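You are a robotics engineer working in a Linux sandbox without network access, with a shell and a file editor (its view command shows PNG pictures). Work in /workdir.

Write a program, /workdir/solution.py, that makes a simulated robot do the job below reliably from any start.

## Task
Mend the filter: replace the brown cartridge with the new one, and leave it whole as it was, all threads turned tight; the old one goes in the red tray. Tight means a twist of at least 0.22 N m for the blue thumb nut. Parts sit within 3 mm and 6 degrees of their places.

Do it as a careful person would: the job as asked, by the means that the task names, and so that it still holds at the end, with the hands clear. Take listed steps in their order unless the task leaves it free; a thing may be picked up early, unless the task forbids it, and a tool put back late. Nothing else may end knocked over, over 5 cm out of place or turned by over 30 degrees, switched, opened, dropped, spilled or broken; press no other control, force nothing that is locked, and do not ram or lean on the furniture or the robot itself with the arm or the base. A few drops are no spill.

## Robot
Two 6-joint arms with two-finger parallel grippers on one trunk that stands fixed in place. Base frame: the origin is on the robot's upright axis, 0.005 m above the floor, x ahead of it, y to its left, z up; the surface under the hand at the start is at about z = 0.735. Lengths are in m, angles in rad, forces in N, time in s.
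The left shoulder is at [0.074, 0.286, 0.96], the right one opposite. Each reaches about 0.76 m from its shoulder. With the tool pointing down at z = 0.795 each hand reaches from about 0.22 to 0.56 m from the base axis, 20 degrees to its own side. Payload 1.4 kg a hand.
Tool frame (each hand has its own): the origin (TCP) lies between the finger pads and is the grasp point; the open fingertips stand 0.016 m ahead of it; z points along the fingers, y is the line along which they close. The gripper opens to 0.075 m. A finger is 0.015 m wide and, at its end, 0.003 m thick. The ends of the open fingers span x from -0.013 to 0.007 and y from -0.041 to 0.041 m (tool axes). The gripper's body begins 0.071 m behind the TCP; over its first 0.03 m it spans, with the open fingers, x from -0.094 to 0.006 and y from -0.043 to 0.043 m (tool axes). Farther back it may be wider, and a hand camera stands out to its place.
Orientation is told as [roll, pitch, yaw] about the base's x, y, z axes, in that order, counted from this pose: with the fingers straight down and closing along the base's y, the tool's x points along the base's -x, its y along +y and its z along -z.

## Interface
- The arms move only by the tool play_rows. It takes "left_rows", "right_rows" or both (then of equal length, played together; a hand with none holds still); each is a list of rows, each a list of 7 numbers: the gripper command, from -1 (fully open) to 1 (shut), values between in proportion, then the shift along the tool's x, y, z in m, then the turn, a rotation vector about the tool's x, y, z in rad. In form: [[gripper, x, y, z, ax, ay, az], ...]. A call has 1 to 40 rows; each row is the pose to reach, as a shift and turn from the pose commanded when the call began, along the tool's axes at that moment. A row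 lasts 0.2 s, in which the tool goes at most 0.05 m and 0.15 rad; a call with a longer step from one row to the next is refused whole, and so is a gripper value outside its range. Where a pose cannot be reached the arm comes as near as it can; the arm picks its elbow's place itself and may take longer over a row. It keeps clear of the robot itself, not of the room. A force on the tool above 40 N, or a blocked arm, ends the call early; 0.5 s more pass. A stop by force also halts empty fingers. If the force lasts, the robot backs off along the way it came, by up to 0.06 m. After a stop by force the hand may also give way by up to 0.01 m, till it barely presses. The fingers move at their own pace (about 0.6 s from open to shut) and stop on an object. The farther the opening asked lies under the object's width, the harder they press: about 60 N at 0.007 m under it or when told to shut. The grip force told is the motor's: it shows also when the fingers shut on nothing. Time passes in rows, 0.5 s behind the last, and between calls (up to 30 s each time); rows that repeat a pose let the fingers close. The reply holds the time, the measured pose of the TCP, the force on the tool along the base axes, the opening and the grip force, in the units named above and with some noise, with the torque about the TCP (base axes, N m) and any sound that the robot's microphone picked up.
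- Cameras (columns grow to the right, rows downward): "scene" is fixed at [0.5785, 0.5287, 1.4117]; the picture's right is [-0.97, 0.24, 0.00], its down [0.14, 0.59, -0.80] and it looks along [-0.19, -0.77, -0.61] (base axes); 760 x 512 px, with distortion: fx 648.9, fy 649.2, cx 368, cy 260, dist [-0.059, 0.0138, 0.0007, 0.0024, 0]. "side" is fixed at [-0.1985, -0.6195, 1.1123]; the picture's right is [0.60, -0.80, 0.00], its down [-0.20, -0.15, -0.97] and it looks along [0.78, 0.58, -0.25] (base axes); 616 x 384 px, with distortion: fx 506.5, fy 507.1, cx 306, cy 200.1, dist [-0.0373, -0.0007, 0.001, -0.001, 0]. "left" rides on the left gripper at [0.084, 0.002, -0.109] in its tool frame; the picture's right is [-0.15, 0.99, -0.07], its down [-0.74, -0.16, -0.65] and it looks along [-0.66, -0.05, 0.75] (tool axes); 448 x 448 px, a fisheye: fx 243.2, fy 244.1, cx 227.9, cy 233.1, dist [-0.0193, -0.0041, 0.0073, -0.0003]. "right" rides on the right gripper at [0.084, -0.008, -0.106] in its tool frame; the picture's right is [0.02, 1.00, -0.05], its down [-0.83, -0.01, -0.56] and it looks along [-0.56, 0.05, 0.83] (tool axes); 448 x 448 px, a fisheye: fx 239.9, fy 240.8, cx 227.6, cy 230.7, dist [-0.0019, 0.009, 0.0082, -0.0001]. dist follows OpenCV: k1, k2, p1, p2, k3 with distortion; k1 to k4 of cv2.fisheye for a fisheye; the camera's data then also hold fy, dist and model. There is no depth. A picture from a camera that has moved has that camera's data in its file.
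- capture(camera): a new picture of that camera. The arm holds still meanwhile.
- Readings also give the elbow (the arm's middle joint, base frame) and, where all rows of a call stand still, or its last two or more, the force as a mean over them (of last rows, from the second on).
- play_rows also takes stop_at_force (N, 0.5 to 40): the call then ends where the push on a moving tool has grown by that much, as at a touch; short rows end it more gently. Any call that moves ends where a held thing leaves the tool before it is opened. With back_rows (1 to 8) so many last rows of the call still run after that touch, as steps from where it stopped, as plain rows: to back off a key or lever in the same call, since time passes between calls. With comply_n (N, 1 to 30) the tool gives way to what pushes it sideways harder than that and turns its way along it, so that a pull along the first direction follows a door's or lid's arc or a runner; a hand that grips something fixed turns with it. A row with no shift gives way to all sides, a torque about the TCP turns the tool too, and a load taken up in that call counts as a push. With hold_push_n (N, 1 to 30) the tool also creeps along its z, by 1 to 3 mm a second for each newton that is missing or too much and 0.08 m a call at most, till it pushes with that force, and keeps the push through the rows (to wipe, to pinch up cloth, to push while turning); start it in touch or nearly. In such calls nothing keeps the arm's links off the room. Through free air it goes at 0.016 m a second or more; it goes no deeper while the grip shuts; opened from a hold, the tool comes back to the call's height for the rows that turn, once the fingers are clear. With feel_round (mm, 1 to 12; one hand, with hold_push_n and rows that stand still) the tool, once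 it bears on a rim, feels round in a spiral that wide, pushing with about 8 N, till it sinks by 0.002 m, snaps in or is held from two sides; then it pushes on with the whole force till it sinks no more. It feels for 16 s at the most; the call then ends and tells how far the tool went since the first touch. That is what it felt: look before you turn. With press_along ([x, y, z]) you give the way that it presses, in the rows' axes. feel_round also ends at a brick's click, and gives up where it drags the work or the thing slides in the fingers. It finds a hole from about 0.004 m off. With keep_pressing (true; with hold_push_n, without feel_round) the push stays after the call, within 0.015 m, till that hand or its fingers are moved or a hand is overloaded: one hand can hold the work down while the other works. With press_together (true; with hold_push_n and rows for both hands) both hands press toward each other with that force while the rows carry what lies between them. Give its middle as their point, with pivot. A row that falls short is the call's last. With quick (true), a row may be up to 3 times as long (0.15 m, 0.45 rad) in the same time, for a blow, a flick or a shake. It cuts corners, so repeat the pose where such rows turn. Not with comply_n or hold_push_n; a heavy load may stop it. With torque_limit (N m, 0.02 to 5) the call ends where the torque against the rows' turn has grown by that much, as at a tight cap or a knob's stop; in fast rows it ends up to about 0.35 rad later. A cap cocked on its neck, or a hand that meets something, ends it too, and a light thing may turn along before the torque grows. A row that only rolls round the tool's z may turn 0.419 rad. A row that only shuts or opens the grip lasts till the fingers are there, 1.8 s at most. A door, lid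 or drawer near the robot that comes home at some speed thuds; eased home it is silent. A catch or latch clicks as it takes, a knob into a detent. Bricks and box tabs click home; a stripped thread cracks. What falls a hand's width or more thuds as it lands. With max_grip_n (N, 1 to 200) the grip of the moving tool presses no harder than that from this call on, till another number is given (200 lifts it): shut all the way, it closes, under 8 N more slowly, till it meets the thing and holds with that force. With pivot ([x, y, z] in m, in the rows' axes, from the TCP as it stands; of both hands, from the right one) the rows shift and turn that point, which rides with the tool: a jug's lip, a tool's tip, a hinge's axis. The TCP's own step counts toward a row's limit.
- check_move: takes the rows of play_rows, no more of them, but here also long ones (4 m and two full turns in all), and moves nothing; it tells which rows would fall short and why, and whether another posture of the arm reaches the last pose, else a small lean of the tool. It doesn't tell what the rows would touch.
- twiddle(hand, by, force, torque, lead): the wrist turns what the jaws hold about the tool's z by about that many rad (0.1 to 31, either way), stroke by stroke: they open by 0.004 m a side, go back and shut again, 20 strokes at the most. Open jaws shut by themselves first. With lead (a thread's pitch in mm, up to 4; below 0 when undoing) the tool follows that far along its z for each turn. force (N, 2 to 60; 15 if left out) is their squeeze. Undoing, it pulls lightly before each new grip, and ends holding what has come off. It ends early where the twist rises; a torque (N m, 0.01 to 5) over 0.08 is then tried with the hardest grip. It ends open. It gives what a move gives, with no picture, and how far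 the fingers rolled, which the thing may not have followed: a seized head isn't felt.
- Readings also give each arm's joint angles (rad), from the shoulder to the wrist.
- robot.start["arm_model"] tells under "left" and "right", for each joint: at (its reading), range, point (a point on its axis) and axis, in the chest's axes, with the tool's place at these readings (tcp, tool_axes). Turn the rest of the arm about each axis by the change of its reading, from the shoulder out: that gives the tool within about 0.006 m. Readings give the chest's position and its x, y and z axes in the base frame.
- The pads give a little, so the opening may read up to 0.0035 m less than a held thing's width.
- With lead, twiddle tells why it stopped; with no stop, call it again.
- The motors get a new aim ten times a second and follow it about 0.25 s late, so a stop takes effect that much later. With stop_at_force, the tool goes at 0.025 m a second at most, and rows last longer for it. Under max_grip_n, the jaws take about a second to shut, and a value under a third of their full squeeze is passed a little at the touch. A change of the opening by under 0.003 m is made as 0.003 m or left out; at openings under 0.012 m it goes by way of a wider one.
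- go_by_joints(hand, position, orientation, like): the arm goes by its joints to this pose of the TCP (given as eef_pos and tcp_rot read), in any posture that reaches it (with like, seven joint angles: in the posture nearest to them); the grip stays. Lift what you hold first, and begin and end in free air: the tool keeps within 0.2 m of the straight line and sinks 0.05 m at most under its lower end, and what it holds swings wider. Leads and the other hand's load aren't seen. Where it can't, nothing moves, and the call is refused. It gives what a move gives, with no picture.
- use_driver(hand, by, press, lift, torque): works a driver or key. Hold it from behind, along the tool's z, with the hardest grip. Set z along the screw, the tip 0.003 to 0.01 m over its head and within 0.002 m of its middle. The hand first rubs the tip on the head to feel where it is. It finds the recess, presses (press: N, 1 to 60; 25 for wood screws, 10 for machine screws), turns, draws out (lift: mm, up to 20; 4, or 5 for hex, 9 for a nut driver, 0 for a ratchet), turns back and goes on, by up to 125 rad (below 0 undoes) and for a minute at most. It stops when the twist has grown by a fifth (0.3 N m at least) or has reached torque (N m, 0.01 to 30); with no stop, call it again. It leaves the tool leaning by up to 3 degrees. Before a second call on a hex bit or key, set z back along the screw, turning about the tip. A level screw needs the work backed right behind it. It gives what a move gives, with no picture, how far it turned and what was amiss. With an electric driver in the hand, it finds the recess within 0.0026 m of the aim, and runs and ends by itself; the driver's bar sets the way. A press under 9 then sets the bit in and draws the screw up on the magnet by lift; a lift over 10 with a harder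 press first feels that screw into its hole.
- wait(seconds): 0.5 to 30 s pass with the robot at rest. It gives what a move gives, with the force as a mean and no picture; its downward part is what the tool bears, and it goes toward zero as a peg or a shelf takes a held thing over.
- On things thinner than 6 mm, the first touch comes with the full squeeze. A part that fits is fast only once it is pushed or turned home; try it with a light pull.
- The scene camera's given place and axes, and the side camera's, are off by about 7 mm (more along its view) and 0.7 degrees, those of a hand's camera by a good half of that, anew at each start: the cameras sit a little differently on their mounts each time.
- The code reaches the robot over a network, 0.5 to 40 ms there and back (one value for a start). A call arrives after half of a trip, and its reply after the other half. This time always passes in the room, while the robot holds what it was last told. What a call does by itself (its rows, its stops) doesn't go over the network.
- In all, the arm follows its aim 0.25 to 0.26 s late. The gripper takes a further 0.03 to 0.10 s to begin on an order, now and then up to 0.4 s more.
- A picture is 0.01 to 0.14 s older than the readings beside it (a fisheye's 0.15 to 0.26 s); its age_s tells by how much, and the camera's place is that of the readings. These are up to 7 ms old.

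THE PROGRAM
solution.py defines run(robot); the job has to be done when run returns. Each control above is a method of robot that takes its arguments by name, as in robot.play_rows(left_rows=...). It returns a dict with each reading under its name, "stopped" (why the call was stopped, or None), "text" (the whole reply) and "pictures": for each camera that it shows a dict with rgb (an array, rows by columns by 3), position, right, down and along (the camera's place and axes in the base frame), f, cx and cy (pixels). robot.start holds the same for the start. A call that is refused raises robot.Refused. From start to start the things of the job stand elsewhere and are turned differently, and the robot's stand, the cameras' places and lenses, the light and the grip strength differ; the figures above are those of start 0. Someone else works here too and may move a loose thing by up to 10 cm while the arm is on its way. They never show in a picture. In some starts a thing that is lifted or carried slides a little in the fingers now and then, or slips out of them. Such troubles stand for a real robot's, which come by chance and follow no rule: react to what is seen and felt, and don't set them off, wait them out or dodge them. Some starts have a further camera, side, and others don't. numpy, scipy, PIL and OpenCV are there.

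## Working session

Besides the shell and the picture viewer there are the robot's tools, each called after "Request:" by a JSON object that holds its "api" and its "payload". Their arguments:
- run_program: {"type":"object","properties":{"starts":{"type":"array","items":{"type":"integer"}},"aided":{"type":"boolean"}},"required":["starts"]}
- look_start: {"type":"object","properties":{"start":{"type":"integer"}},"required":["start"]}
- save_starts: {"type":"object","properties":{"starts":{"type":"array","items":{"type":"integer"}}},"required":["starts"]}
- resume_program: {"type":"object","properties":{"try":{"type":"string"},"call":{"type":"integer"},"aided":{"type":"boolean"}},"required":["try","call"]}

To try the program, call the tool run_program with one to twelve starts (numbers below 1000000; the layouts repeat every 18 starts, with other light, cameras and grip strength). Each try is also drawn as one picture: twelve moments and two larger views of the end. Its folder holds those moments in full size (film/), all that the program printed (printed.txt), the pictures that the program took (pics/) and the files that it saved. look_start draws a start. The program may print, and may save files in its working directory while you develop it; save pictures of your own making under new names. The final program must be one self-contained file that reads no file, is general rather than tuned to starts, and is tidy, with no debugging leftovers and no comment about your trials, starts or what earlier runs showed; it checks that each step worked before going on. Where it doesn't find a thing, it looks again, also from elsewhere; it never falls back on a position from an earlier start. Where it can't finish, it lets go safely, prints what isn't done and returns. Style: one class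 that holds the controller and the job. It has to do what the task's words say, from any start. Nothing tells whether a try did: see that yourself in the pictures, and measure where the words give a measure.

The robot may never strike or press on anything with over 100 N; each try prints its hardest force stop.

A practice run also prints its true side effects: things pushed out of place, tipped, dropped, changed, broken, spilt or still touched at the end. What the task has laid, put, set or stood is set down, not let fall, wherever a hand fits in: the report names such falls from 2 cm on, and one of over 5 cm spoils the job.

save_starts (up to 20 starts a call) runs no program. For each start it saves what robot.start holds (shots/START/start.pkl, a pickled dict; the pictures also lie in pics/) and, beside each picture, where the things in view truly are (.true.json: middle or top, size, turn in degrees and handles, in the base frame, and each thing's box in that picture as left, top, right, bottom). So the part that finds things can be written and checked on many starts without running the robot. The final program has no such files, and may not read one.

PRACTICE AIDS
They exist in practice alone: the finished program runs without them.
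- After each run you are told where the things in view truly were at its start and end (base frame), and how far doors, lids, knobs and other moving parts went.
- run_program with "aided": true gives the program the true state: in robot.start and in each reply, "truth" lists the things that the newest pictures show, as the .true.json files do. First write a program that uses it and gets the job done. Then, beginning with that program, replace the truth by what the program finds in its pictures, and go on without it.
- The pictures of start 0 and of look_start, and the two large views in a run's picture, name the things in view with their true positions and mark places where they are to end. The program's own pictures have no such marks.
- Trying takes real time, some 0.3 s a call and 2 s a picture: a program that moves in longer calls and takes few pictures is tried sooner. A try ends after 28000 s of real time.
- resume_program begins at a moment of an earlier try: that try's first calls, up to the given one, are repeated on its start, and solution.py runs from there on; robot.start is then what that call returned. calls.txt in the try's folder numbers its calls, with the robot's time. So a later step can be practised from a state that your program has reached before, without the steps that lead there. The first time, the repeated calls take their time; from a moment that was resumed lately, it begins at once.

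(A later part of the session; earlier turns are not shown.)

```bash
cd /workdir && sed -n 421,900p src/b_job.py; cat dev/tail.py dev/build.sh dev/ed.py
```

```text
        return True

    def let_go(self):
        name, self.held = self.held.name, None
        self.play([(self.arm.position, self.arm.axes)], touching=True)
        self.set_jaws(GRIPS[name].width + 0.018)

    def take(self, name, goal=None):
        """Takes a part off the rod or off the table, in a grip that suits its goal."""
        arm = self.arm
        if name == "nut" and name in self.stack:
            self.unscrew()
        for _ in range(4):
            if self.held:
                break
            foot = self.places["filter"] + SEAT[name] * UP if name in self.stack else self.places[name]
            _, yaw, lean = self.best_grip(name, foot, goal)
            arm.jaws = max(-1.0, 1 - 2 * (GRIPS[name].width + 0.018) / OPEN)
            clear = max(0.045, self.places["filter"][2] + ROD_TOP + 0.025 - foot[2] - GRIPS[name].height) if name in self.stack else 0.045
            self.travel(*self.grip_pose(name, foot + clear * UP, yaw, lean))
            self.close_on(name, yaw, lean, (0.022, 0.008, 0.0))
        if not self.held:
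            raise RuntimeError(f"the {name} could not be gripped")
        rise = 0.025
        if name in self.stack:
            rise = self.places["filter"][2] + ROD_TOP + 0.012 - self.held_foot()[2]
            self.stack.remove(name)
        self.places.pop(name, None)
        self.move(arm.position + rise * UP, pace=0.008, touching=True)
        self.watch(self.look())

    def stand(self, foot):
        """Stands the held part here, by touch, and lifts the hand off it."""
        name = self.held.name
        yaw = self.best_yaw(name, foot, self.held_lean())[1]
        if norm((self.held_foot() - foot)[:2]) > 0.03:
            self.travel(*self.carry_pose(foot + 0.04 * UP, yaw))
        self.watch(self.look())
        pose = self.carry_pose(foot + 0.008 * UP, yaw)
        self.move(*pose, pace=0.012)
        if not self.lower(*pose, 0.025):
            raise RuntimeError(f"nothing bears the {name} where it was to stand")
        self.places[name] = self.held_foot()
        self.let_go()
        self.move(self.arm.position + 0.04 * UP, pace=0.015, leaning=True)

    def park(self):
        name = self.held.name
        self.stand(self.free_spot(name, self.held_lean(), self.places["filter"]))
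        self.locate(name)

    def over_rod(self, height, yaw, nudge=(0.0, 0.0)):
        """The pose that holds the part's foot this high on the rod's axis, from a new picture."""
        view = self.look()
        if height > ROD_TOP or GRIPS[self.held.name].height < 0.05:
            self.watch(view)
        if self.held.name != "flask":
            _, pixels, _, _ = trace(view, SHAPES[self.held.name], self.held_foot(), self.arm.axes @ self.held.axes)
            hull = cv2.convexHull(pixels.round().astype(np.int32))
            cv2.fillConvexPoly(view.clear, hull, 0)
            cv2.polylines(view.clear, [hull], True, 0, 5)
        base = self.locate("filter", view)
        return self.carry_pose(base.position + height * base.axes[:, 2] + spin(yaw * UP) @ [*nudge, 0.0], yaw)

    def thread_on(self, yaw, seat):
        """Slides the held part down the rod to this height; where it stays caught, it starts anew a little aside."""
        arm, name = self.arm, self.held.name
        catch = CATCH.get(name, ROD_TOP)
        for nudge in 0.0015 * np.array([(0, 0), (0, 0), (-1, 0), (1, 0), (0, 1), (0, -1), (-2, 0), (2, 0)]):
            self.travel(*self.carry_pose(self.places["filter"] + (ROD_TOP + 0.025) * UP, yaw))
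            self.settle(lambda: self.over_rod(ROD_TOP + 0.016, yaw), 0.003)
            for height in (0.125, 0.08):
                if height > catch:
                    self.settle(lambda: self.over_rod(height, yaw), 0.003, tries=2)
            pose = self.settle(lambda: self.over_rod(catch + 0.009, yaw, nudge), 0.0015, tries=3)
            for radius in (0.0025, 0.004, 0.0):
                self.lower(np.r_[pose[0][:2], arm.position[2]], pose[1], self.rod_height() - seat + 0.004)
                pose = self.over_rod(seat, yaw, nudge)
                if self.rod_height() < seat + SEATED_WITHIN.get(name, 0.007):
                    return
                if radius:
                    self.rub(*pose, radius)
            self.move(arm.position + (ROD_TOP + 0.012 - self.rod_height()) * UP, pace=0.008, touching=True)
        raise RuntimeError(f"the {name} does not go down the rod")

    def rod_height(self):
        return (self.held_foot() - self.places["filter"])[2]

    def mount(self):
        """Puts the held part in its place on the filter."""
        name = self.held.name
        if name == "nut":
            self.screw_on()
        else:
            self.thread_on(self.best_yaw(name, self.places["filter"] + SEAT[name] * UP, self.held_lean())[1], SEAT[name])
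            self.let_go()
            self.stack.append(name)
        self.move(np.r_[self.arm.position[:2], self.places["filter"][2] + FILTER_TOP + 0.025], pace=0.015, leaning=True)
        if self.sight(name).rise > 0.003:
            raise RuntimeError(f"the {name} does not sit down in its place")

    def find_tray(self):
        for yaw in (None, 0.0, 0.6, -0.6):
            view = self.look() if yaw is None else self.look_from(self.places["tray"], 0.3, yaw, 0.45)
            tray = red_tray(view, self.places["tray"], 0.24)
            if tray is not None:
                self.places["tray"] = tray
                return tray
        raise RuntimeError("the red tray is not to be seen")

    def discard(self):
        """Stands the held cartridge in the tray, or where the other arm can take it if the tray is too far."""
        name = self.held.name
        for _ in range(4):
            tray = self.places["tray"]
            cost, yaw = self.best_yaw(name, tray, self.held_lean())
            if cost > 1.5:
                self.stand(self.free_spot(name, self.held_lean(), np.array([0.36, 0.0, tray[2]])))
                return
            self.travel(*self.carry_pose(tray + 0.13 * UP, yaw))
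            if norm(self.find_tray() - tray) < 0.025:
                self.move(*self.carry_pose(self.places["tray"] + 0.045 * UP, yaw), leaning=True)
                self.stand(self.places["tray"] + 0.006 * UP)
                return
        raise RuntimeError("the red tray does not stay in one place")

    # The nut

    def stroke_range(self):
        """The lean and the lowest and highest yaw at which the hand can turn the nut."""
        foot = self.places["filter"] + (THREAD_TOP + 0.015) * UP
        ahead, choices = self.facing(foot), []
        for lean in np.radians(np.arange(0, 36, 5)):
            yaws = ahead + np.radians(np.arange(-105, 106, 5))
            good = np.array([self.margin(*self.grip_pose("nut", foot, yaw, lean)) > 0.06 for yaw in yaws])
            for run_of_yaws in np.split(yaws, np.flatnonzero(~good)):
                run_of_yaws = run_of_yaws[np.isin(run_of_yaws, yaws[good])]
                if len(run_of_yaws) > 12:
                    choices.append((min(np.ptp(run_of_yaws), 3.3) - 3 * lean, lean, run_of_yaws[0], run_of_yaws[-1]))
        if not choices:
            raise RuntimeError("the nut is out of reach")
        return max(choices)[1:]

    def tool_yaw(self):
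        ahead = self.facing(self.arm.position)
        return ahead + wrap(bearing(self.arm.axes[:, 1]) - np.pi / 2 - ahead)

    def twist(self, angle, rise=0.0, pace=0.3, press=0.0, **options):
        """Turns the hand about the nut's upright axis; tells whether it was stopped."""
        arm = self.arm
        hub = arm.position + arm.axes @ GRIPS["nut"].point
        if self.held:
            hub = self.held_foot()
        shares = np.linspace(0, 1, int(abs(angle) / pace) + 2)[1:]
        poses = [(hub + spin(share * angle * UP) @ (arm.position - hub) + (share * rise - press) * UP,
                  spin(share * angle * UP) @ arm.axes) for share in shares]
        return self.play(poses + [None], touching=bool(self.held), quick=pace > 0.12, **options)

    def grip_nut(self, yaw, lean):
        """Grips the nut on the rod, with the hand near this yaw."""
        for attempt in range(4):
            foot = self.places["filter"] + THREAD_TOP * UP
            if attempt == 0 and norm(self.arm.position - foot) < 0.04:
                self.twist(yaw - self.tool_yaw(), pace=0.36)
                heights = (0.0,)
            else:
                self.arm.jaws = 1 - 2 * (GRIPS["nut"].width + 0.018) / OPEN
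                self.travel(*self.grip_pose("nut", foot + 0.04 * UP, yaw, lean))
                heights = (0.022, 0.008, 0.0)
            if self.close_on("nut", yaw, lean, heights):
                return
        raise RuntimeError("the nut could not be gripped")

    def nut_is_free(self):
        """Tries the held nut with a light pull."""
        position, axes = self.arm.position, self.arm.axes
        pull = 0.004 + 0.013 * norm((position - SHOULDER[self.arm.side])[:2])
        self.play([(position + share * pull * UP, axes) for share in (0.3, 0.7, 1.0)], touching=True)
        return self.arm.position[2] - position[2] > 0.004

    def unscrew(self):
        lean, low, high = self.stroke_range()
        start = low + np.pi / 6
        for _ in range(50):
            self.grip_nut(start, lean)
            angle = high - self.tool_yaw()
            self.twist(angle, PITCH * angle / (2 * np.pi))
            if self.nut_is_free():
                return
            start = low + (self.tool_yaw() - low) % (np.pi / 3)
            self.let_go()
        raise RuntimeError("the nut does not come off")

    def screw_on(self):
        lean, low, high = self.stroke_range()
        for _ in range(4):
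            self.thread_on(high, THREAD_TOP)
            self.twist(low - self.tool_yaw(), pace=0.2, press=0.003, torque_limit=0.15)
            if not self.nut_is_free():
                break
        else:
            raise RuntimeError("the nut does not take the thread")
        self.stack.append("nut")
        drags = [0.05]
        for _ in range(50):
            start = high - (high - self.tool_yaw()) % (np.pi / 3)
            self.let_go()
            self.grip_nut(start, lean)
            angle = low - self.tool_yaw()
            if not self.twist(angle, PITCH * angle / (2 * np.pi), pace=0.2, torque_limit=0.1):
                drags.append(self.arm.twist)
            elif self.tighten(low, np.median(drags)):
                self.let_go()
                return
        raise RuntimeError("the nut does not get tight")

    def tighten(self, low, drag):
        """Turns the nut on in small steps; tells whether it came to bear a firm twist beyond the wrist's drag."""
        twists = []
        while self.tool_yaw() > low and len(twists) < 40:
            self.twist(-0.05 - 0.1 * max(twists + [0.0]), pace=0.11)
            twists.append(self.arm.twist - drag)
            firm = len(twists) >= 3 and np.mean(twists[-3:]) > FIRM
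            base_turns_along = len(twists) >= 8 and np.mean(twists[-8:-4]) > TIGHT + 0.1 < np.mean(twists[-4:])
            if firm or base_turns_along:
                return True
        return False

    # The job

    def shift(self, name, put, goal=None):
        self.take(name, goal)
        put()

    def throw_out(self):
        name = "old cartridge"
        foot = self.places["filter"] + SEAT[name] * UP
        direct = self.best_grip(name, foot, self.places["tray"])[0] < self.best_grip(name, foot)[0] + 1.2
        self.shift(name, self.discard, self.places["tray"] if direct else None)
        if norm((self.places[name] - self.places["tray"])[:2]) > 0.06:
            first, places = self.arm, dict(self.places)
            self.stand_by()
            self.arm = next(arm for arm in self.arms.values() if arm is not first)
            self.calibrate(name)
            offset = self.places[name] - places[name]
            self.places = {other: place + offset for other, place in places.items()}
            self.shift(name, self.discard, self.places["tray"])
            self.stand_by()
            self.arm, self.places = first, {other: place - offset for other, place in self.places.items()}

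    def steps(self):
        yield "find the things", self.survey
        for name in ("nut", "washer", "flask", "plate"):
            yield f"take off the {name}", lambda name=name: self.shift(name, self.park)
        yield "put the old cartridge in the tray", self.throw_out
        for name in ("new cartridge", "plate", "flask", "washer", "nut"):
            yield f"fit the {name}", lambda name=name: self.shift(name, self.mount, self.places["filter"] + SEAT[name] * UP)

    def run(self):
        steps = list(self.steps())
        try:
            while steps:
                steps[0][1]()
                del steps[0]
            print("The filter is mended and the old cartridge is in the tray.")
        except (RuntimeError, Slipped, self.robot.Refused) as trouble:
            print(f"Stopped because {trouble!r}. Not done: " + "; ".join(label for label, _ in steps) + ".")
            return
        self.stand_by()


def run(robot):
    FilterJob(robot).run()


# ---- development logging
import pickle as _pk, functools as _ft, time as _tm, traceback as _tb
_F=open('dbg.txt','w'); _S=SimpleNamespace(n=0,t=0,depth=0,truth={},looks=[],plays=[],job=None,rep=None,states={},t0=_tm.time())
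_NM={'brown cartridge':'old cartridge','new cartridge':'new cartridge','orange pressure plate':'plate','clear flask':'flask','black sealing washer':'washer','blue thumb nut':'nut','white filter base':'filter','red tray':'tray'}
def _f(x):
    if isinstance(x,np.ndarray): return '['+' '.join('%.1f'%(v*1000) for v in x)+']' if x.ndim==1 and len(x)<8 else 'M'
    if isinstance(x,(float,np.floating)): return '%.3f'%x
    if isinstance(x,tuple): return '('+' '.join(map(_f,x))+')'
    if isinstance(x,SimpleNamespace): return ' '.join(k[0]+'='+_f(getattr(x,k)) for k in('position','quality','score','rise') if hasattr(x,k))+(' tilt'+_f(np.degrees(x.axes[:2,2])/1000) if hasattr(x,'quality') else '')
    if callable(x) or isinstance(x,list): return '.'
    return str(x)
def note(*a): print('%d %.0f'%(_S.n,_S.t),' '*_S.depth+' '.join(map(_f,a)),file=_F,flush=True)
def _tr(n):
    t=_S.truth.get(n); return '' if not t else '<%s %s z%s y%s t%s>'%(n,t['centre'][:2],t['foot_top_z'],t['yaw'],t['tilt'])
class _Robot:
    def __init__(s,r): s.r=r; s.start=r.start; s.Refused=r.Refused; s.got(r.start)
    def got(s,rep):
        for t in rep.get('truth') or []: _S.truth[_NM.get(t['name'],t['name'])]=t
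        if 'left_eef_pos' in rep: _S.rep=rep; _S.t=rep['time_s']
    def __getattr__(s,name):
        def f(**kw):
            _S.kw=kw; rep=getattr(s.r,name)(**kw); _S.n+=1; s.got(rep)
            if name=='capture': _S.pic=dict(rep['pictures'][kw['camera']]); _S.pic['rgb']=cv2.imencode('.png',_S.pic['rgb'])[1]
            if rep.get('stopped'): note('STOPPED',rep['stopped'])
            for k in rep:
                if 'sound' in k or 'hear' in k: note('SOUND',k,str(rep[k]))
            return rep
        return f
_QUIET={'read','margin','within_reach','facing','shape_of','fit_upright','posts','grip_pose','best_yaw','held_lean','held_foot','carry_pose','tool_yaw','steps','look_from','settle','move','travel','locate','held_pose'}
def _wrap(name,fn):
    @_ft.wraps(fn)
    def g(self,*a,**k):
        arm=self.arm
        if name=='play':
            b=(arm.angles,arm.slack)
            try: r=fn(self,*a,**k)
            finally:
                o,fr,_=pose_for(arm.side,b[0]+b[1]); _S.plays.append((_S.n,arm.side,b,[joints_for(arm.side,o+fr@x[1:4],fr@spin(x[4:])) for x in _S.kw[arm.side+'_rows']],arm.angles,(len(a)>1 and a[1]) or k.get('touching',False),_S.rep[arm.side+'_force']))
                p=a[0][-1]; note('.play',len(a[0]),arm.position,*(['miss',arm.position-p[0],np.degrees(rotvec(arm.axes@p[1].T))/1000] if p is not None else []),'w',arm.width*1000,'F',str(_S.rep[arm.side+'_force']),'Mz',arm.twist)
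            return r
        if name=='look':
            r=fn(self); h=self.held
            _S.looks.append(dict(n=_S.n,pic=_S.pic,eye=r.eye,axes=r.axes,tool=(arm.position,arm.axes,arm.width),truth=dict(_S.truth),stack=list(self.stack),held=h and dict(vars(h)),places=dict(self.places),fits=[]))
            r.rec=_S.looks[-1]; return r
        if name in('spot','sight','watch','over_rod'):
            r=fn(self,*a,**k); h=self.held
            if name=='watch': note('watch',h.name,h.position,'lean',np.degrees(self.held_lean()),_tr(h.name))
            elif name=='over_rod': note('over_rod',a[0],'err',arm.position-r[0],'foot',self.held_foot()-self.places['filter'],_tr(h.name))
            else: n=a[1] if name=='spot' else a[0]; note(name,n,r,_tr(n))
            return r
        note('>',name,*a,*k.values()); _S.depth+=1
        if _S.depth<=3 and name!='run': _S.states.setdefault(_S.n,_pk.dumps({k:v for k,v in vars(self).items() if k!='robot'}))
        try: r=fn(self,*a,**k)
        except BaseException as e: note('!',name,repr(e)); raise
        finally: _S.depth-=1
        if r is not None and name!='calibrate': note('<',name,r)
        if name=='calibrate': note('bias',np.degrees(arm.bias)/1000,'cam',arm.camera[0])
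        if name=='survey': note('SURVEY',arm.side,'spout',np.degrees(self.spout),*[x for n,p in self.places.items() for x in(n,p,_tr(n))]); _pk.dump(self.table,open('table.pkl','wb'))
        return r
    return g
for _n,_fn in list(vars(FilterJob).items()):
    if callable(_fn) and not _n.startswith('_') and _n not in _QUIET: setattr(FilterJob,_n,_wrap(_n,_fn))
_align=align
def align(view,shape,*a,**k):
    r=_align(view,shape,*a,**k)
    if hasattr(view,'rec'): view.rec['fits'].append((next((n for n in SHAPES if SHAPES[n] is shape),'filter'),dict(vars(r))))
    return r
def _resume(job,run,n):
    vars(job).update(_pk.loads(_pk.load(open('/workdir/runs/%s/states.pkl'%run,'rb'))[n])); job.read(job.robot.start); _S.n=n
def _main(job): job.run()
def run(robot):
    job=FilterJob(_Robot(robot))
    try: _main(job)
    except Exception: note(_tb.format_exc()); print('CRASH',_tb.format_exc()[-300:])
    finally: note('END real',_tm.time()-_S.t0); _pk.dump(_S.looks,open('looks.pkl','wb')); _pk.dump(_S.plays,open('plays.pkl','wb')); _pk.dump(_S.states,open('states.pkl','wb'))
#!/bin/bash
cd /workdir; cat src/a_core.py src/b_job.py > solution.py
if [ "$1" != clean ]; then cat dev/tail.py "$@" >> solution.py; fi
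python3 -c "import ast;ast.parse(open('solution.py').read())"
import re
class Ed:
    def __init__(s,f): s.f='/workdir/src/'+f; s.s=open(s.f).read()
    def r(s,a,b):
        assert s.s.count(a)==1,(s.s.count(a),a); s.s=s.s.replace(a,b); s.save()
    def fn(s,name,new):
        m=re.search(r'^( *)def '+name+r'\(.*?(?=\n+\1(def |# )|\n\n\n|\n*\Z)',s.s,re.S|re.M); assert m,name
        s.s=s.s[:m.start()]+new.strip('\n')+s.s[m.end():]; s.save()
    def save(s): open(s.f,'w').write(s.s)
C=Ed('a_core.py'); J=Ed('b_job.py')
```

```bash
cd /workdir && dev/build.sh && ls runs | tail -20 && cat dev/sum.py && df -h . | tail -1 && nproc
```

```text
013_start0
013_start1
013_start14
013_start2
013_start5
013_start8
014_start0
014_start1
014_start14
014_start2
014_start5
015_start2
016_start10
016_start2
016_start3
016_start4
016_start6
016_start7
016_start8
016_start9
import sys,re,pickle,numpy as np
for r in sys.argv[1:]:
    s=open('/workdir/runs/%s/dbg.txt'%r).read().split('\n'); out=[r]; cur=None; C={}
    for l in s:
        m=re.match(r'(\d+) \d+ +> (thread_on|take) ?([a-z ]*)',l)
        if m and m[2]=='take': cur=m[3].strip()[:3]
        if m and m[2]=='thread_on': C.setdefault(cur,[m[1],0,0])
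        if '> rub' in l: C[cur][1]+=1
        if re.search(r'SOUND|! (play|take|mount|park|survey|discard|recover)|close_on False|Traceback|> recover',l) or ('STOPPED' in l and 'torque' not in l): out.append(re.sub(r'^(\d+) \d+ +',r'\1:',l)[:70]+'(%s);'%cur)
    print(*out,*['%s@%s rub%d'%(k,v[0],v[1]) for k,v in C.items()])
    T=[i for i,l in enumerate(s) if '> tighten' in l]
    if T:
        y=[re.search(r'<filter (.*) z.* y(\S+)',l).groups() for l in s if '<filter' in l and 'SURVEY' not in l]
        print('    T',len(T),'drag',s[T[-1]].split()[-1],*[l.split()[-1][1:4] for l in s[T[-1]:] if '.play 2' in l][-12:],y and (y[0],y[-1]))
/dev/vda        252G  4.6G   77G   6% /
2
```

Request:
{"api": "run_program", "payload": {"starts": [11,12,13,15,16,17,18,19,20,21,22,23], "aided": true}}

```text
start 11: the program ran to its end; ended at 902 s after 817 calls; force stops 0; side effects: none; picture: runs/017_start11/film.png
truly, at the start (base frame, m): white filter base middle [0.509, 0.174, 0.823], turned -157.0 degrees; new cartridge middle [0.348, 0.213, 0.788], turned -118.0 degrees; orange pressure plate middle [0.514, 0.19, 0.864], turned -157.0 degrees; clear flask middle [0.514, 0.19, 0.825], turned -157.0 degrees; black sealing washer middle [0.514, 0.19, 0.884], turned -157.0 degrees; blue thumb nut middle [0.514, 0.19, 0.904], turned 94.0 degrees; brown cartridge middle [0.514, 0.19, 0.814], turned -157.0 degrees; scrap top [0.553, -0.051, 0.749], turned -88.0 degrees; binder clip middle [0.275, 0.283, 0.754], turned -79.0 degrees; red tray middle [0.553, -0.051, 0.759], turned -88.0 degrees
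truly, at the end (base frame, m): white filter base middle [0.509, 0.174, 0.823], turned -158.0 degrees; new cartridge middle [0.514, 0.19, 0.814], turned -167.0 degrees; orange pressure plate middle [0.514, 0.19, 0.864], turned -141.0 degrees; clear flask middle [0.514, 0.19, 0.825], turned -148.0 degrees; black sealing washer middle [0.515, 0.19, 0.884], turned -159.0 degrees; blue thumb nut middle [0.514, 0.19, 0.902], turned -142.0 degrees; brown cartridge middle [0.563, -0.058, 0.792], turned -119.0 degrees; scrap top [0.553, -0.051, 0.749], turned -88.0 degrees; binder clip middle [0.275, 0.283, 0.754], turned -79.0 degrees
The filter is mended and the old cartridge is in the tray.

start 12: the program ran to its end; ended at 869 s after 769 calls; force stops 0; side effects: none; picture: runs/017_start12/film.png
truly, at the start (base frame, m): white filter base middle [0.468, 0.324, 0.814], turned -120.0 degrees; new cartridge middle [0.562, 0.144, 0.779], turned 72.0 degrees; orange pressure plate middle [0.462, 0.34, 0.855], turned -120.0 degrees; clear flask middle [0.462, 0.34, 0.816], turned -120.0 degrees; black sealing washer middle [0.462, 0.34, 0.875], turned -120.0 degrees; blue thumb nut middle [0.462, 0.34, 0.894], turned 71.0 degrees; brown cartridge middle [0.462, 0.34, 0.805], turned -120.0 degrees; scrap top [0.466, -0.189, 0.74], turned -77.0 degrees; red tray middle [0.466, -0.189, 0.75], turned -77.0 degrees
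truly, at the end (base frame, m): white filter base middle [0.467, 0.325, 0.814], turned -121.0 degrees; new cartridge middle [0.461, 0.341, 0.805], turned 32.0 degrees; orange pressure plate middle [0.461, 0.341, 0.855], turned -122.0 degrees; clear flask middle [0.462, 0.341, 0.816], turned 144.0 degrees; black sealing washer middle [0.461, 0.341, 0.875], turned -123.0 degrees; blue thumb nut middle [0.462, 0.341, 0.893], turned -105.0 degrees; brown cartridge middle [0.473, -0.207, 0.783], turned -148.0 degrees; scrap top [0.466, -0.189, 0.74], turned -77.0 degrees
The filter is mended and the old cartridge is in the tray.

start 13: the program ran to its end; ended at 911 s after 766 calls; force stops 0; side effects: none; picture: runs/017_start13/film.png
truly, at the start (base frame, m): white filter base middle [0.49, 0.226, 0.809], turned -23.0 degrees; new cartridge middle [0.501, 0.426, 0.774], turned 177.0 degrees; orange pressure plate middle [0.475, 0.219, 0.85], turned -23.0 degrees; clear flask middle [0.475, 0.219, 0.811], turned -23.0 degrees; black sealing washer middle [0.475, 0.219, 0.87], turned -23.0 degrees; blue thumb nut middle [0.475, 0.219, 0.888], turned 124.0 degrees; brown cartridge middle [0.475, 0.219, 0.8], turned -23.0 degrees; scrap top [0.489, -0.186, 0.735], turned -107.0 degrees; binder clip middle [0.258, 0.129, 0.74], turned -40.0 degrees; red tray middle [0.489, -0.186, 0.745], turned -107.0 degrees
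truly, at the end (base frame, m): white filter base middle [0.49, 0.226, 0.809], turned -23.0 degrees; new cartridge middle [0.476, 0.219, 0.8], turned 169.0 degrees; orange pressure plate middle [0.475, 0.218, 0.85], turned -25.0 degrees; clear flask middle [0.476, 0.219, 0.811], turned -21.0 degrees; black sealing washer middle [0.476, 0.219, 0.87], turned -18.0 degrees; blue thumb nut middle [0.475, 0.219, 0.888], turned -57.0 degrees; brown cartridge middle [0.503, -0.205, 0.778], turned -60.0 degrees; scrap top [0.489, -0.186, 0.735], turned -107.0 degrees
The filter is mended and the old cartridge is in the tray.

start 15: the program ran to its end; ended at 909 s after 794 calls; force stops 0; side effects: none; picture: runs/017_start15/film.png
truly, at the start (base frame, m): white filter base middle [0.438, 0.169, 0.812], turned -94.0 degrees; new cartridge middle [0.606, 0.346, 0.777], turned 91.0 degrees; orange pressure plate middle [0.426, 0.18, 0.853], turned -94.0 degrees; clear flask middle [0.426, 0.18, 0.814], turned -94.0 degrees; black sealing washer middle [0.426, 0.18, 0.873], turned -94.0 degrees; blue thumb nut middle [0.426, 0.18, 0.891], turned -94.0 degrees; brown cartridge middle [0.426, 0.18, 0.803], turned -94.0 degrees; scrap top [0.596, -0.157, 0.738], turned -74.0 degrees; binder clip middle [0.266, 0.108, 0.743], turned -50.0 degrees; red tray middle [0.596, -0.157, 0.748], turned -74.0 degrees
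truly, at the end (base frame, m): white filter base middle [0.438, 0.169, 0.812], turned -94.0 degrees; new cartridge middle [0.427, 0.18, 0.803], turned 68.0 degrees; orange pressure plate middle [0.426, 0.18, 0.853], turned -93.0 degrees; clear flask middle [0.427, 0.18, 0.814], turned -95.0 degrees; black sealing washer middle [0.426, 0.18, 0.873], turned -110.0 degrees; blue thumb nut middle [0.426, 0.181, 0.891], turned 54.0 degrees; brown cartridge middle [0.601, -0.161, 0.781], turned -153.0 degrees; scrap top [0.596, -0.157, 0.738], turned -74.0 degrees
The filter is mended and the old cartridge is in the tray.

start 16: the program ran to its end; ended at 807 s after 688 calls; force stops 0; side effects: none; picture: runs/017_start16/film.png
truly, at the start (base frame, m): white filter base middle [0.46, 0.177, 0.82], turned -75.0 degrees; new cartridge middle [0.409, 0.416, 0.785], turned -160.0 degrees; orange pressure plate middle [0.445, 0.184, 0.862], turned -75.0 degrees; clear flask middle [0.445, 0.184, 0.823], turned -75.0 degrees; black sealing washer middle [0.445, 0.184, 0.882], turned -75.0 degrees; blue thumb nut middle [0.445, 0.184, 0.901], turned -49.0 degrees; brown cartridge middle [0.445, 0.184, 0.811], turned -75.0 degrees; scrap top [0.546, -0.155, 0.747], turned -99.0 degrees; red tray middle [0.546, -0.155, 0.757], turned -99.0 degrees; binder clip middle [0.264, 0.268, 0.751], turned -79.0 degrees
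truly, at the end (base frame, m): white filter base middle [0.46, 0.177, 0.82], turned -76.0 degrees; new cartridge middle [0.446, 0.185, 0.811], turned 162.0 degrees; orange pressure plate middle [0.445, 0.185, 0.862], turned -77.0 degrees; clear flask middle [0.446, 0.184, 0.823], turned -67.0 degrees; black sealing washer middle [0.445, 0.184, 0.882], turned -77.0 degrees; blue thumb nut middle [0.445, 0.185, 0.9], turned -53.0 degrees; brown cartridge middle [0.565, -0.172, 0.789], turned -101.0 degrees; scrap top [0.546, -0.155, 0.747], turned -99.0 degrees; binder clip middle [0.264, 0.268, 0.751], turned -79.0 degrees
The filter is mended and the old cartridge is in the tray.

start 17: the program ran to its end; ended at 495 s after 433 calls; force stops 0; side effects: none; picture: runs/017_start17/film.png
truly, at the start (base frame, m): white filter base middle [0.433, 0.431, 0.811], turned -129.0 degrees; new cartridge middle [0.45, 0.591, 0.776], turned 88.0 degrees; orange pressure plate middle [0.43, 0.447, 0.853], turned -129.0 degrees; clear flask middle [0.43, 0.447, 0.814], turned -129.0 degrees; black sealing washer middle [0.43, 0.447, 0.873], turned -129.0 degrees; blue thumb nut middle [0.43, 0.447, 0.891], turned 2.0 degrees; brown cartridge middle [0.43, 0.447, 0.802], turned -129.0 degrees; scrap top [0.436, 0.209, 0.738], turned -103.0 degrees; binder clip middle [0.211, 0.193, 0.742], turned -77.0 degrees
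truly, at the end (base frame, m): white filter base middle [0.433, 0.431, 0.811], turned -129.0 degrees; new cartridge middle [0.43, 0.447, 0.802], turned 102.0 degrees; orange pressure plate middle [0.43, 0.447, 0.853], turned -123.0 degrees; clear flask middle [0.237, 0.564, 0.762], turned 170.0 degrees; black sealing washer middle [0.32, 0.631, 0.739], turned -98.0 degrees; blue thumb nut middle [0.372, 0.581, 0.747], turned -10.0 degrees; brown cartridge middle [0.437, 0.208, 0.78], turned 165.0 degrees; scrap top [0.436, 0.209, 0.738], turned -103.0 degrees; binder clip middle [0.211, 0.193, 0.742], turned -77.0 degrees; red tray middle [0.436, 0.209, 0.748], turned -103.0 degrees
Stopped because RuntimeError('the arm met something on its way'). Not done: fit the flask; fit the washer; fit the nut.

start 18: the program ran to its end; ended at 335 s after 298 calls; force stops 1, the hardest at 40 N; side effects: none; picture: runs/017_start18/film.png
truly, at the start (base frame, m): white filter base middle [0.466, -0.036, 0.813], turned -116.0 degrees; new cartridge middle [0.63, -0.037, 0.778], turned 57.0 degrees; orange pressure plate middle [0.459, -0.021, 0.854], turned -116.0 degrees; clear flask middle [0.459, -0.021, 0.815], turned -116.0 degrees; black sealing washer middle [0.459, -0.021, 0.874], turned -116.0 degrees; blue thumb nut middle [0.459, -0.021, 0.893], turned -18.0 degrees; brown cartridge middle [0.459, -0.021, 0.804], turned -116.0 degrees; scrap top [0.389, -0.24, 0.739], turned 79.0 degrees; binder clip middle [0.255, -0.085, 0.744], turned -87.0 degrees; red tray middle [0.389, -0.24, 0.749], turned 79.0 degrees
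truly, at the end (base frame, m): white filter base middle [0.467, -0.037, 0.813], turned -115.0 degrees; new cartridge middle [0.63, -0.037, 0.778], turned 57.0 degrees; orange pressure plate middle [0.46, -0.021, 0.854], turned -111.0 degrees; clear flask middle [0.336, -0.105, 0.789], turned -162.0 degrees; black sealing washer middle [0.352, 0.091, 0.74], turned -102.0 degrees; blue thumb nut middle [0.315, 0.002, 0.748], turned -70.0 degrees; brown cartridge middle [0.459, -0.021, 0.804], turned -114.0 degrees; scrap top [0.389, -0.24, 0.739], turned 79.0 degrees; binder clip middle [0.255, -0.085, 0.744], turned -87.0 degrees; red tray middle [0.389, -0.24, 0.749], turned 79.0 degrees; leaflet middle [0.739, -0.349, 0.868], turned -120.0 degrees
Stopped because RuntimeError('the arm met something on its way'). Not done: take off the plate; put the old cartridge in the tray; fit the new cartridge; fit the plate; fit the flask; fit the washer; fit the nut.

start 19: the program ran to its end; ended at 841 s after 711 calls; force stops 0; side effects: none; picture: runs/017_start19/film.png
truly, at the start (base frame, m): white filter base middle [0.384, 0.216, 0.815], turned -77.0 degrees; new cartridge middle [0.407, 0.353, 0.78], turned -118.0 degrees; orange pressure plate middle [0.369, 0.224, 0.857], turned -77.0 degrees; clear flask middle [0.369, 0.224, 0.818], turned -77.0 degrees; black sealing washer middle [0.369, 0.224, 0.877], turned -77.0 degrees; blue thumb nut middle [0.369, 0.224, 0.895], turned 134.0 degrees; brown cartridge middle [0.369, 0.224, 0.806], turned -77.0 degrees; scrap top [0.502, -0.17, 0.742], turned -93.0 degrees; red tray middle [0.502, -0.17, 0.752], turned -93.0 degrees; binder clip middle [0.21, 0.104, 0.746], turned -48.0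 degrees
truly, at the end (base frame, m): white filter base middle [0.384, 0.216, 0.815], turned -78.0 degrees; new cartridge middle [0.369, 0.224, 0.806], turned -143.0 degrees; orange pressure plate middle [0.369, 0.224, 0.857], turned -87.0 degrees; clear flask middle [0.37, 0.224, 0.818], turned -73.0 degrees; black sealing washer middle [0.369, 0.224, 0.877], turned -78.0 degrees; blue thumb nut middle [0.369, 0.224, 0.895], turned -48.0 degrees; brown cartridge middle [0.514, -0.18, 0.784], turned -114.0 degrees; scrap top [0.503, -0.17, 0.742], turned -93.0 degrees
The filter is mended and the old cartridge is in the tray.

start 20: the program ran to its end; ended at 973 s after 840 calls; force stops 0; side effects: none; picture: runs/017_start20/film.png
truly, at the start (base frame, m): white filter base middle [0.452, 0.362, 0.808], turned -47.0 degrees; new cartridge middle [0.424, 0.575, 0.773], turned -60.0 degrees; orange pressure plate middle [0.435, 0.362, 0.849], turned -47.0 degrees; clear flask middle [0.435, 0.362, 0.81], turned -47.0 degrees; black sealing washer middle [0.435, 0.362, 0.869], turned -47.0 degrees; blue thumb nut middle [0.435, 0.362, 0.887], turned -47.0 degrees; brown cartridge middle [0.435, 0.362, 0.799], turned -47.0 degrees; scrap top [0.525, 0.159, 0.734], turned 41.0 degrees; binder clip middle [0.216, 0.202, 0.746], turned 158.0 degrees
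truly, at the end (base frame, m): white filter base middle [0.452, 0.362, 0.808], turned -48.0 degrees; new cartridge middle [0.436, 0.362, 0.799], turned -89.0 degrees; orange pressure plate middle [0.435, 0.361, 0.849], turned 2.0 degrees; clear flask middle [0.436, 0.362, 0.81], turned -48.0 degrees; black sealing washer middle [0.435, 0.362, 0.869], turned -47.0 degrees; blue thumb nut middle [0.435, 0.362, 0.887], turned 88.0 degrees; brown cartridge middle [0.524, 0.164, 0.777], turned -113.0 degrees; scrap top [0.525, 0.159, 0.734], turned 41.0 degrees; binder clip middle [0.216, 0.202, 0.746], turned 158.0 degrees
The filter is mended and the old cartridge is in the tray.

start 21: the program ran to its end; ended at 872 s after 775 calls; force stops 0; side effects: none; picture: runs/017_start21/film.png
truly, at the start (base frame, m): white filter base middle [0.529, 0.294, 0.811], turned -131.0 degrees; new cartridge middle [0.508, 0.426, 0.776], turned -22.0 degrees; orange pressure plate middle [0.526, 0.311, 0.852], turned -131.0 degrees; clear flask middle [0.526, 0.311, 0.813], turned -131.0 degrees; black sealing washer middle [0.526, 0.311, 0.872], turned -131.0 degrees; blue thumb nut middle [0.526, 0.311, 0.89], turned -131.0 degrees; brown cartridge middle [0.526, 0.311, 0.802], turned -131.0 degrees; scrap top [0.525, -0.111, 0.737], turned -104.0 degrees; red tray middle [0.525, -0.111, 0.747], turned -104.0 degrees; binder clip middle [0.181, 0.247, 0.742], turned -72.0 degrees
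truly, at the end (base frame, m): white filter base middle [0.528, 0.294, 0.811], turned -131.0 degrees; new cartridge middle [0.527, 0.31, 0.802], turned -76.0 degrees; orange pressure plate middle [0.527, 0.311, 0.852], turned -131.0 degrees; clear flask middle [0.527, 0.31, 0.813], turned -131.0 degrees; black sealing washer middle [0.527, 0.311, 0.872], turned -140.0 degrees; blue thumb nut middle [0.526, 0.311, 0.89], turned 16.0 degrees; brown cartridge middle [0.538, -0.124, 0.78], turned -148.0 degrees; scrap top [0.525, -0.111, 0.737], turned -104.0 degrees; binder clip middle [0.181, 0.247, 0.742], turned -72.0 degrees
The filter is mended and the old cartridge is in the tray.

start 22: the program ran to its end; ended at 840 s after 719 calls; force stops 0; side effects: none; picture: runs/017_start22/film.png
truly, at the start (base frame, m): white filter base middle [0.461, 0.221, 0.817], turned 16.0 degrees; new cartridge middle [0.535, 0.464, 0.782], turned -100.0 degrees; orange pressure plate middle [0.454, 0.206, 0.858], turned 16.0 degrees; clear flask middle [0.454, 0.206, 0.819], turned 16.0 degrees; black sealing washer middle [0.454, 0.206, 0.878], turned 16.0 degrees; blue thumb nut middle [0.454, 0.206, 0.897], turned 154.0 degrees; brown cartridge middle [0.454, 0.206, 0.808], turned 16.0 degrees; scrap top [0.514, -0.124, 0.743], turned -83.0 degrees; red tray middle [0.514, -0.124, 0.753], turned -83.0 degrees; binder clip middle [0.169, 0.195, 0.748], turned -60.0 degrees; leaflet middle [0.71, 0.196, 0.872], turned -84.0 degrees
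truly, at the end (base frame, m): white filter base middle [0.461, 0.221, 0.817], turned 15.0 degrees; new cartridge middle [0.454, 0.206, 0.808], turned -134.0 degrees; orange pressure plate middle [0.454, 0.206, 0.858], turned 19.0 degrees; clear flask middle [0.454, 0.207, 0.819], turned 12.0 degrees; black sealing washer middle [0.454, 0.206, 0.878], turned 18.0 degrees; blue thumb nut middle [0.454, 0.206, 0.896], turned 103.0 degrees; brown cartridge middle [0.525, -0.138, 0.786], turned -14.0 degrees; scrap top [0.514, -0.124, 0.743], turned -83.0 degrees
The filter is mended and the old cartridge is in the tray.

start 23: the program ran to its end; ended at 1010 s after 940 calls; force stops 0; side effects: none; picture: runs/017_start23/film.png
truly, at the start (base frame, m): white filter base middle [0.571, 0.256, 0.815], turned -57.0 degrees; new cartridge middle [0.526, 0.53, 0.78], turned 145.0 degrees; orange pressure plate middle [0.555, 0.258, 0.856], turned -57.0 degrees; clear flask middle [0.555, 0.258, 0.817], turned -57.0 degrees; black sealing washer middle [0.555, 0.258, 0.876], turned -57.0 degrees; blue thumb nut middle [0.555, 0.258, 0.896], turned -116.0 degrees; brown cartridge middle [0.555, 0.258, 0.806], turned -57.0 degrees; scrap top [0.518, 0.052, 0.741], turned 75.0 degrees; binder clip middle [0.262, 0.211, 0.746], turned -93.0 degrees; red tray middle [0.518, 0.052, 0.751], turned 75.0 degrees
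truly, at the end (base frame, m): white filter base middle [0.567, 0.259, 0.815], turned -69.0 degrees; new cartridge middle [0.551, 0.266, 0.806], turned 127.0 degrees; orange pressure plate middle [0.551, 0.265, 0.856], turned -80.0 degrees; clear flask middle [0.552, 0.265, 0.817], turned -69.0 degrees; black sealing washer middle [0.551, 0.265, 0.876], turned -65.0 degrees; blue thumb nut middle [0.551, 0.265, 0.894], turned -39.0 degrees; brown cartridge middle [0.532, 0.046, 0.784], turned -80.0 degrees; scrap top [0.518, 0.052, 0.741], turned 75.0 degrees; binder clip middle [0.262, 0.211, 0.746], turned -93.0 degrees
The filter is mended and the old cartridge is in the tray.
```

```bash
cd /workdir; python3 dev/sum.py $(ls runs | grep ^017); echo; tail -28 runs/017_start17/dbg.txt | cut -c1-200; echo; tail -42 runs/017_start18/dbg.txt | cut -c1-220
```

```text
017_start11 new@349 rub0 pla@405 rub0 fla@471 rub0 was@534 rub0 nut@581 rub0
    T 1 drag 0.030 .22 .26 .27 .32 .37 .34 .40 .41 .46 .48 .01 0.0 (('[0.509, 0.174]', '-157.0'), ('[0.509, 0.174]', '-158.0'))
017_start12 new@346 rub0 pla@401 rub0 fla@462 rub0 was@526 rub0 nut@577 rub0
    T 1 drag 0.020 .28 .24 .26 .31 .31 .41 .36 .39 .39 .42 .40 0.0 (('[0.468, 0.324]', '-120.0'), ('[0.467, 0.325]', '-121.0'))
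017_start13 new@328 rub0 pla@384 rub0 fla@447 rub0 was@508 rub0 nut@556 rub0
    T 1 drag 0.035 .31 .32 .37 .37 .35 .37 .41 .39 .38 .38 0.0 0.0 (('[0.49, 0.226]', '-23.0'), ('[0.49, 0.226]', '-23.0'))
017_start15 new@393 rub0 pla@448 rub0 fla@509 rub0 was@570 rub0 nut@618 rub0
    T 2 drag 0.040 .17 .22 .33 .40 .42 .46 .39 .50 .00 (('[0.438, 0.169]', '-94.0'), ('[0.438, 0.169]', '-94.0'))
017_start16 397:< close_on False(fla); new@295 rub1 pla@350 rub0 fla@410 rub0 was@471 rub0 nut@521 rub0
    T 1 drag 0.040 .35 .31 .29 .37 .35 .38 .39 .41 .37 .43 .46 0.0 (('[0.46, 0.177]', '-75.0'), ('[0.46, 0.177]', '-76.0'))
017_start17 433:STOPPED stopped in row 5 (left hand): the held thing left the tool(fla); 433:! mount RuntimeError('the arm met something on its way')(fla); new@320 rub0 pla@373 rub0 fla@432 rub0
017_start18 298:STOPPED stopped in row 3 (right hand): the force on the tool passe(pla); 298:! take RuntimeError('the arm met something on its way')(pla);
017_start19 new@324 rub0 pla@379 rub0 fla@439 rub0 was@496 rub0 nut@548 rub1
    T 1 drag 0.040 .28 .28 .30 .36 .36 .36 .43 .34 .37 .40 .38 0.0 (('[0.384, 0.216]', '-77.0'), ('[0.384, 0.216]', '-78.0'))
017_start20 new@349 rub0 pla@402 rub0 fla@462 rub0 was@520 rub0 nut@572 rub6
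    T 1 drag 0.050 .33 .25 .36 .33 .34 .35 .41 .37 .44 .44 .52 .01 (('[0.452, 0.362]', '-47.0'), ('[0.452, 0.362]', '-48.0'))
017_start21 512:< close_on False(was); new@344 rub0 pla@399 rub0 fla@466 rub0 was@530 rub0 nut@578 rub0
    T 2 drag 0.040 .19 .31 .34 .33 .36 .41 .34 .36 .41 .44 0.0 (('[0.529, 0.294]', '-131.0'), ('[0.528, 0.294]', '-131.0'))
017_start22 401:< close_on False(fla); new@293 rub0 pla@343 rub1 fla@418 rub1 was@480 rub0 nut@530 rub0
    T 2 drag 0.040 .33 .33 .33 .36 .36 .38 .38 .41 .46 .44 .38 .02 (('[0.461, 0.221]', '16.0'), ('[0.461, 0.221]', '15.0'))
017_start23 new@383 rub0 pla@443 rub0 fla@507 rub2 was@611 rub1 nut@662 rub0
    T 2 drag 0.030 .27 .31 .28 .29 .29 .35 .46 .40 .42 .46 .45 0.0 (('[0.571, 0.256]', '-57.0'), ('[0.567, 0.259]', '-69.0'))

420 483     .play 5 [282.0 476.6 842.5] w 74.200 F [0.0, -0.9, 0.3] Mz -0.010
421 483     spot flask p=[285.0 481.2 727.0] q=0.896 s=0.835 tilt[-0.0 -0.3] <flask [0.284, 0.477] z[0.734, 0.842] y-122.0 t0>
421 483     sight flask p=[285.0 481.2 727.0] q=0.896 s=0.835 tilt[-0.0 -0.3] <flask [0.284, 0.477] z[0.734, 0.842] y-122.0 t0>
422 485     .play 4 [282.0 477.6 830.7] w 74.200 F [0.0, -0.6, 0.5] Mz 0.000
423 485     spot flask p=[284.7 480.9 728.8] q=0.927 s=0.822 tilt[-0.1 -0.4] <flask [0.284, 0.477] z[0.734, 0.842] y-122.0 t0>
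423 485     sight flask p=[284.7 480.9 728.8] q=0.927 s=0.822 tilt[-0.1 -0.4] <flask [0.284, 0.477] z[0.734, 0.842] y-122.0 t0>
424 486     .play 4 [282.4 477.0 823.0] w 74.200 F [-0.5, 0.2, 1.3] Mz -0.030
425 486     spot flask p=[284.7 480.3 729.2] q=0.958 s=0.845 tilt[-0.2 -0.4] <flask [0.284, 0.477] z[0.734, 0.842] y-122.0 t0>
425 486     sight flask p=[284.7 480.3 729.2] q=0.958 s=0.845 tilt[-0.2 -0.4] <flask [0.284, 0.477] z[0.734, 0.842] y-122.0 t0>
426 488     .play 4 [282.0 476.5 822.4] w 74.200 F [1.1, 1.2, -0.7] Mz -0.030
427 488     spot flask p=[284.9 480.9 729.1] q=0.938 s=0.843 tilt[0.1 -0.3] <flask [0.284, 0.477] z[0.734, 0.842] y-122.0 t0>
427 488     sight flask p=[284.9 480.9 729.1] q=0.938 s=0.843 tilt[0.1 -0.3] <flask [0.284, 0.477] z[0.734, 0.842] y-122.0 t0>
428 489     .play 4 [282.8 476.9 824.9] w 74.200 F [-0.6, -0.7, -1.2] Mz 0.000
429 489     spot flask p=[285.5 480.5 728.8] q=0.938 s=0.846 tilt[-0.1 -0.3] <flask [0.284, 0.477] z[0.734, 0.842] y-122.0 t0>
429 489     sight flask p=[285.5 480.5 728.8] q=0.938 s=0.846 tilt[-0.1 -0.3] <flask [0.284, 0.477] z[0.734, 0.842] y-122.0 t0>
429 489     > set_jaws 0.000 25
430 491      .play 2 [282.8 477.1 825.1] w 55.900 F [0.6, 0.5, 0.0] Mz 0.020
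430 491    < close_on True
431 493    .play 7 [280.5 475.7 848.0] w 55.600 F [0.9, -0.9, -2.2] Mz 0.030
432 493    watch flask [13.3 0.3 94.9] lean 10.254 <flask [0.282, 0.475] z[0.756, 0.865] y-122.0 t0>
432 493   > mount
432 493    > thread_on 0.901 0.026
433 495     STOPPED stopped in row 5 (left hand): the held thing left the tool; the commanded pose is now the measured one
433 495     .play 13 [279.7 473.9 924.1] w 36.200 F [0.3, -0.1, -0.6] Mz 0.000
433 495     ! thread_on RuntimeError('the arm met something on its way')
433 495    ! mount RuntimeError('the arm met something on its way')
433 495   ! shift RuntimeError('the arm met something on its way')
433 495 END real 772.797

280 318      < give 0.004
281 318      .play 1 [335.6 -105.5 820.5] miss [-1.1 -0.3 1.8] [0.0 0.2 0.0] w 56.700 F [0.1, -0.9, 2.7] Mz -0.020
281 318      > give
281 318      < give 0.004
282 319      .play 1 [336.4 -105.2 820.5] miss [-0.4 0.0 3.8] [0.1 -0.0 -0.0] w 56.700 F [-0.7, -0.8, 3.1] Mz -0.030
282 319      > give
282 319      < give 0.004
283 320      .play 1 [339.3 -104.3 820.2] miss [2.5 0.9 5.5] [0.5 -0.7 -0.1] w 56.700 F [-1.2, 0.2, 7.6] Mz -0.090
283 320      > give
283 320      < give 0.004
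283 320     < lower True
283 320     > let_go
284 320      .play 1 [339.5 -104.3 820.5] miss [0.2 0.0 0.3] [-0.0 0.0 0.0] w 56.700 F [-1.1, 1.2, 3.8] Mz -0.030
284 320      > set_jaws 0.075
285 322       .play 2 [339.5 -104.3 820.3] w 74.900 F [0.4, 0.4, 1.3] Mz 0.000
286 324     .play 7 [340.5 -105.6 859.9] w 74.900 F [0.2, 0.1, -1.6] Mz -0.060
287 324    spot flask p=[343.3 -100.6 724.8] q=0.729 s=0.703 tilt[-0.1 -0.2] <flask [0.336, -0.105] z[0.735, 0.843] y-162.0 t0>
287 324  > shift plate .
287 324   > take plate None
287 324    > best_grip plate [466.7 -13.7 835.0] None
287 324    < best_grip (0.142 0.613 0.262)
288 326    .play 7 [340.4 -105.4 934.7] w 38.800 F [0.1, -0.1, -1.4] Mz 0.020
289 328    .play 7 [466.5 -15.7 942.8] w 38.800 F [-2.0, -1.3, 0.8] Mz 0.080
290 329    .play 4 [462.2 -16.1 907.7] w 38.800 F [3.8, 1.7, 0.8] Mz 0.020
290 329    > close_on plate 0.613 0.262 (0.022 0.008 0.000)
291 329     spot filter p=[469.1 -13.8 722.1] q=0.822 s=0.877 tilt[-0.3 -0.2] <filter [0.467, -0.037] z[0.735, 0.89] y-115.0 t0>
291 329     sight plate p=[468.3 -14.3 833.3] q=0.942 r=0.000 tilt[0.0 0.0] <plate [0.459, -0.022] z[0.846, 0.862] y-111.0 t0>
292 331     .play 6 [464.5 -16.9 880.1] w 38.800 F [1.7, 2.1, 0.6] Mz -0.020
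293 331     spot filter p=[469.6 -15.8 722.7] q=0.835 s=0.894 tilt[-0.3 -0.3] <filter [0.467, -0.037] z[0.735, 0.89] y-115.0 t0>
293 331     sight plate p=[468.7 -16.5 834.0] q=0.956 r=0.000 tilt[0.1 0.1] <plate [0.459, -0.022] z[0.846, 0.862] y-111.0 t0>
294 332     .play 5 [465.1 -18.0 863.5] w 38.800 F [1.0, 2.0, 0.7] Mz -0.040
295 332     spot filter p=[469.3 -16.2 723.1] q=0.834 s=0.869 tilt[-0.3 -0.1] <filter [0.467, -0.037] z[0.735, 0.89] y-115.0 t0>
295 332     sight plate p=[468.3 -16.7 834.5] q=0.951 r=0.000 tilt[0.2 0.1] <plate [0.459, -0.022] z[0.846, 0.862] y-111.0 t0>
296 334     .play 4 [464.9 -18.6 857.9] w 38.800 F [1.8, 1.6, 4.0] Mz -0.020
297 334     spot filter p=[468.8 -16.3 722.9] q=0.833 s=0.871 tilt[-0.2 -0.2] <filter [0.467, -0.037] z[0.735, 0.89] y-115.0 t0>
297 334     sight plate p=[467.9 -16.9 834.4] q=0.933 r=0.001 tilt[0.2 0.0] <plate [0.459, -0.022] z[0.846, 0.862] y-111.0 t0>
298 335     STOPPED stopped in row 3 (right hand): the force on the tool passed its limit at 40 N (the readings are from after the stop); the commanded pose is now the measured one
298 335     .play 4 [465.0 -17.6 860.2] w 38.800 F [-1.6, -1.4, 0.2] Mz 0.000
298 335     ! close_on RuntimeError('the arm met something on its way')
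298 335    ! take RuntimeError('the arm met something on its way')
298 335   ! shift RuntimeError('the arm met something on its way')
298 335 END real 587.840
```

```bash
cd /workdir && grep SURVEY runs/017_start18/dbg.txt | cut -c1-200; grep bias runs/017_start18/dbg.txt; python3 dev/lk.py 017_start18 2 1.5 - 293 297; ls runs/017_start18/film | tail -4; tail -4 runs/017_start18/calls.txt | cut -c1-600
```

```text
24 40  SURVEY left spout 292.000 filter [470.4 -11.7 721.2] <filter [0.466, -0.036] z[0.735, 0.89] y-116.0 t0> new cartridge [648.8 -26.6 719.0] <new cartridge [0.63, -0.037] z[0.735, 0.82] y57.0 t0> 
18 30   bias [0.1 1.0 0.7 -2.1 -0.4 -6.5] cam [80.3 -5.7 -102.6]
08_192s.png
09_239s.png
10_282s.png
11_335s.png
295 332.3 s capture
296 333.7 s play_rows
297 333.7 s capture
298 334.8 s play_rows
```

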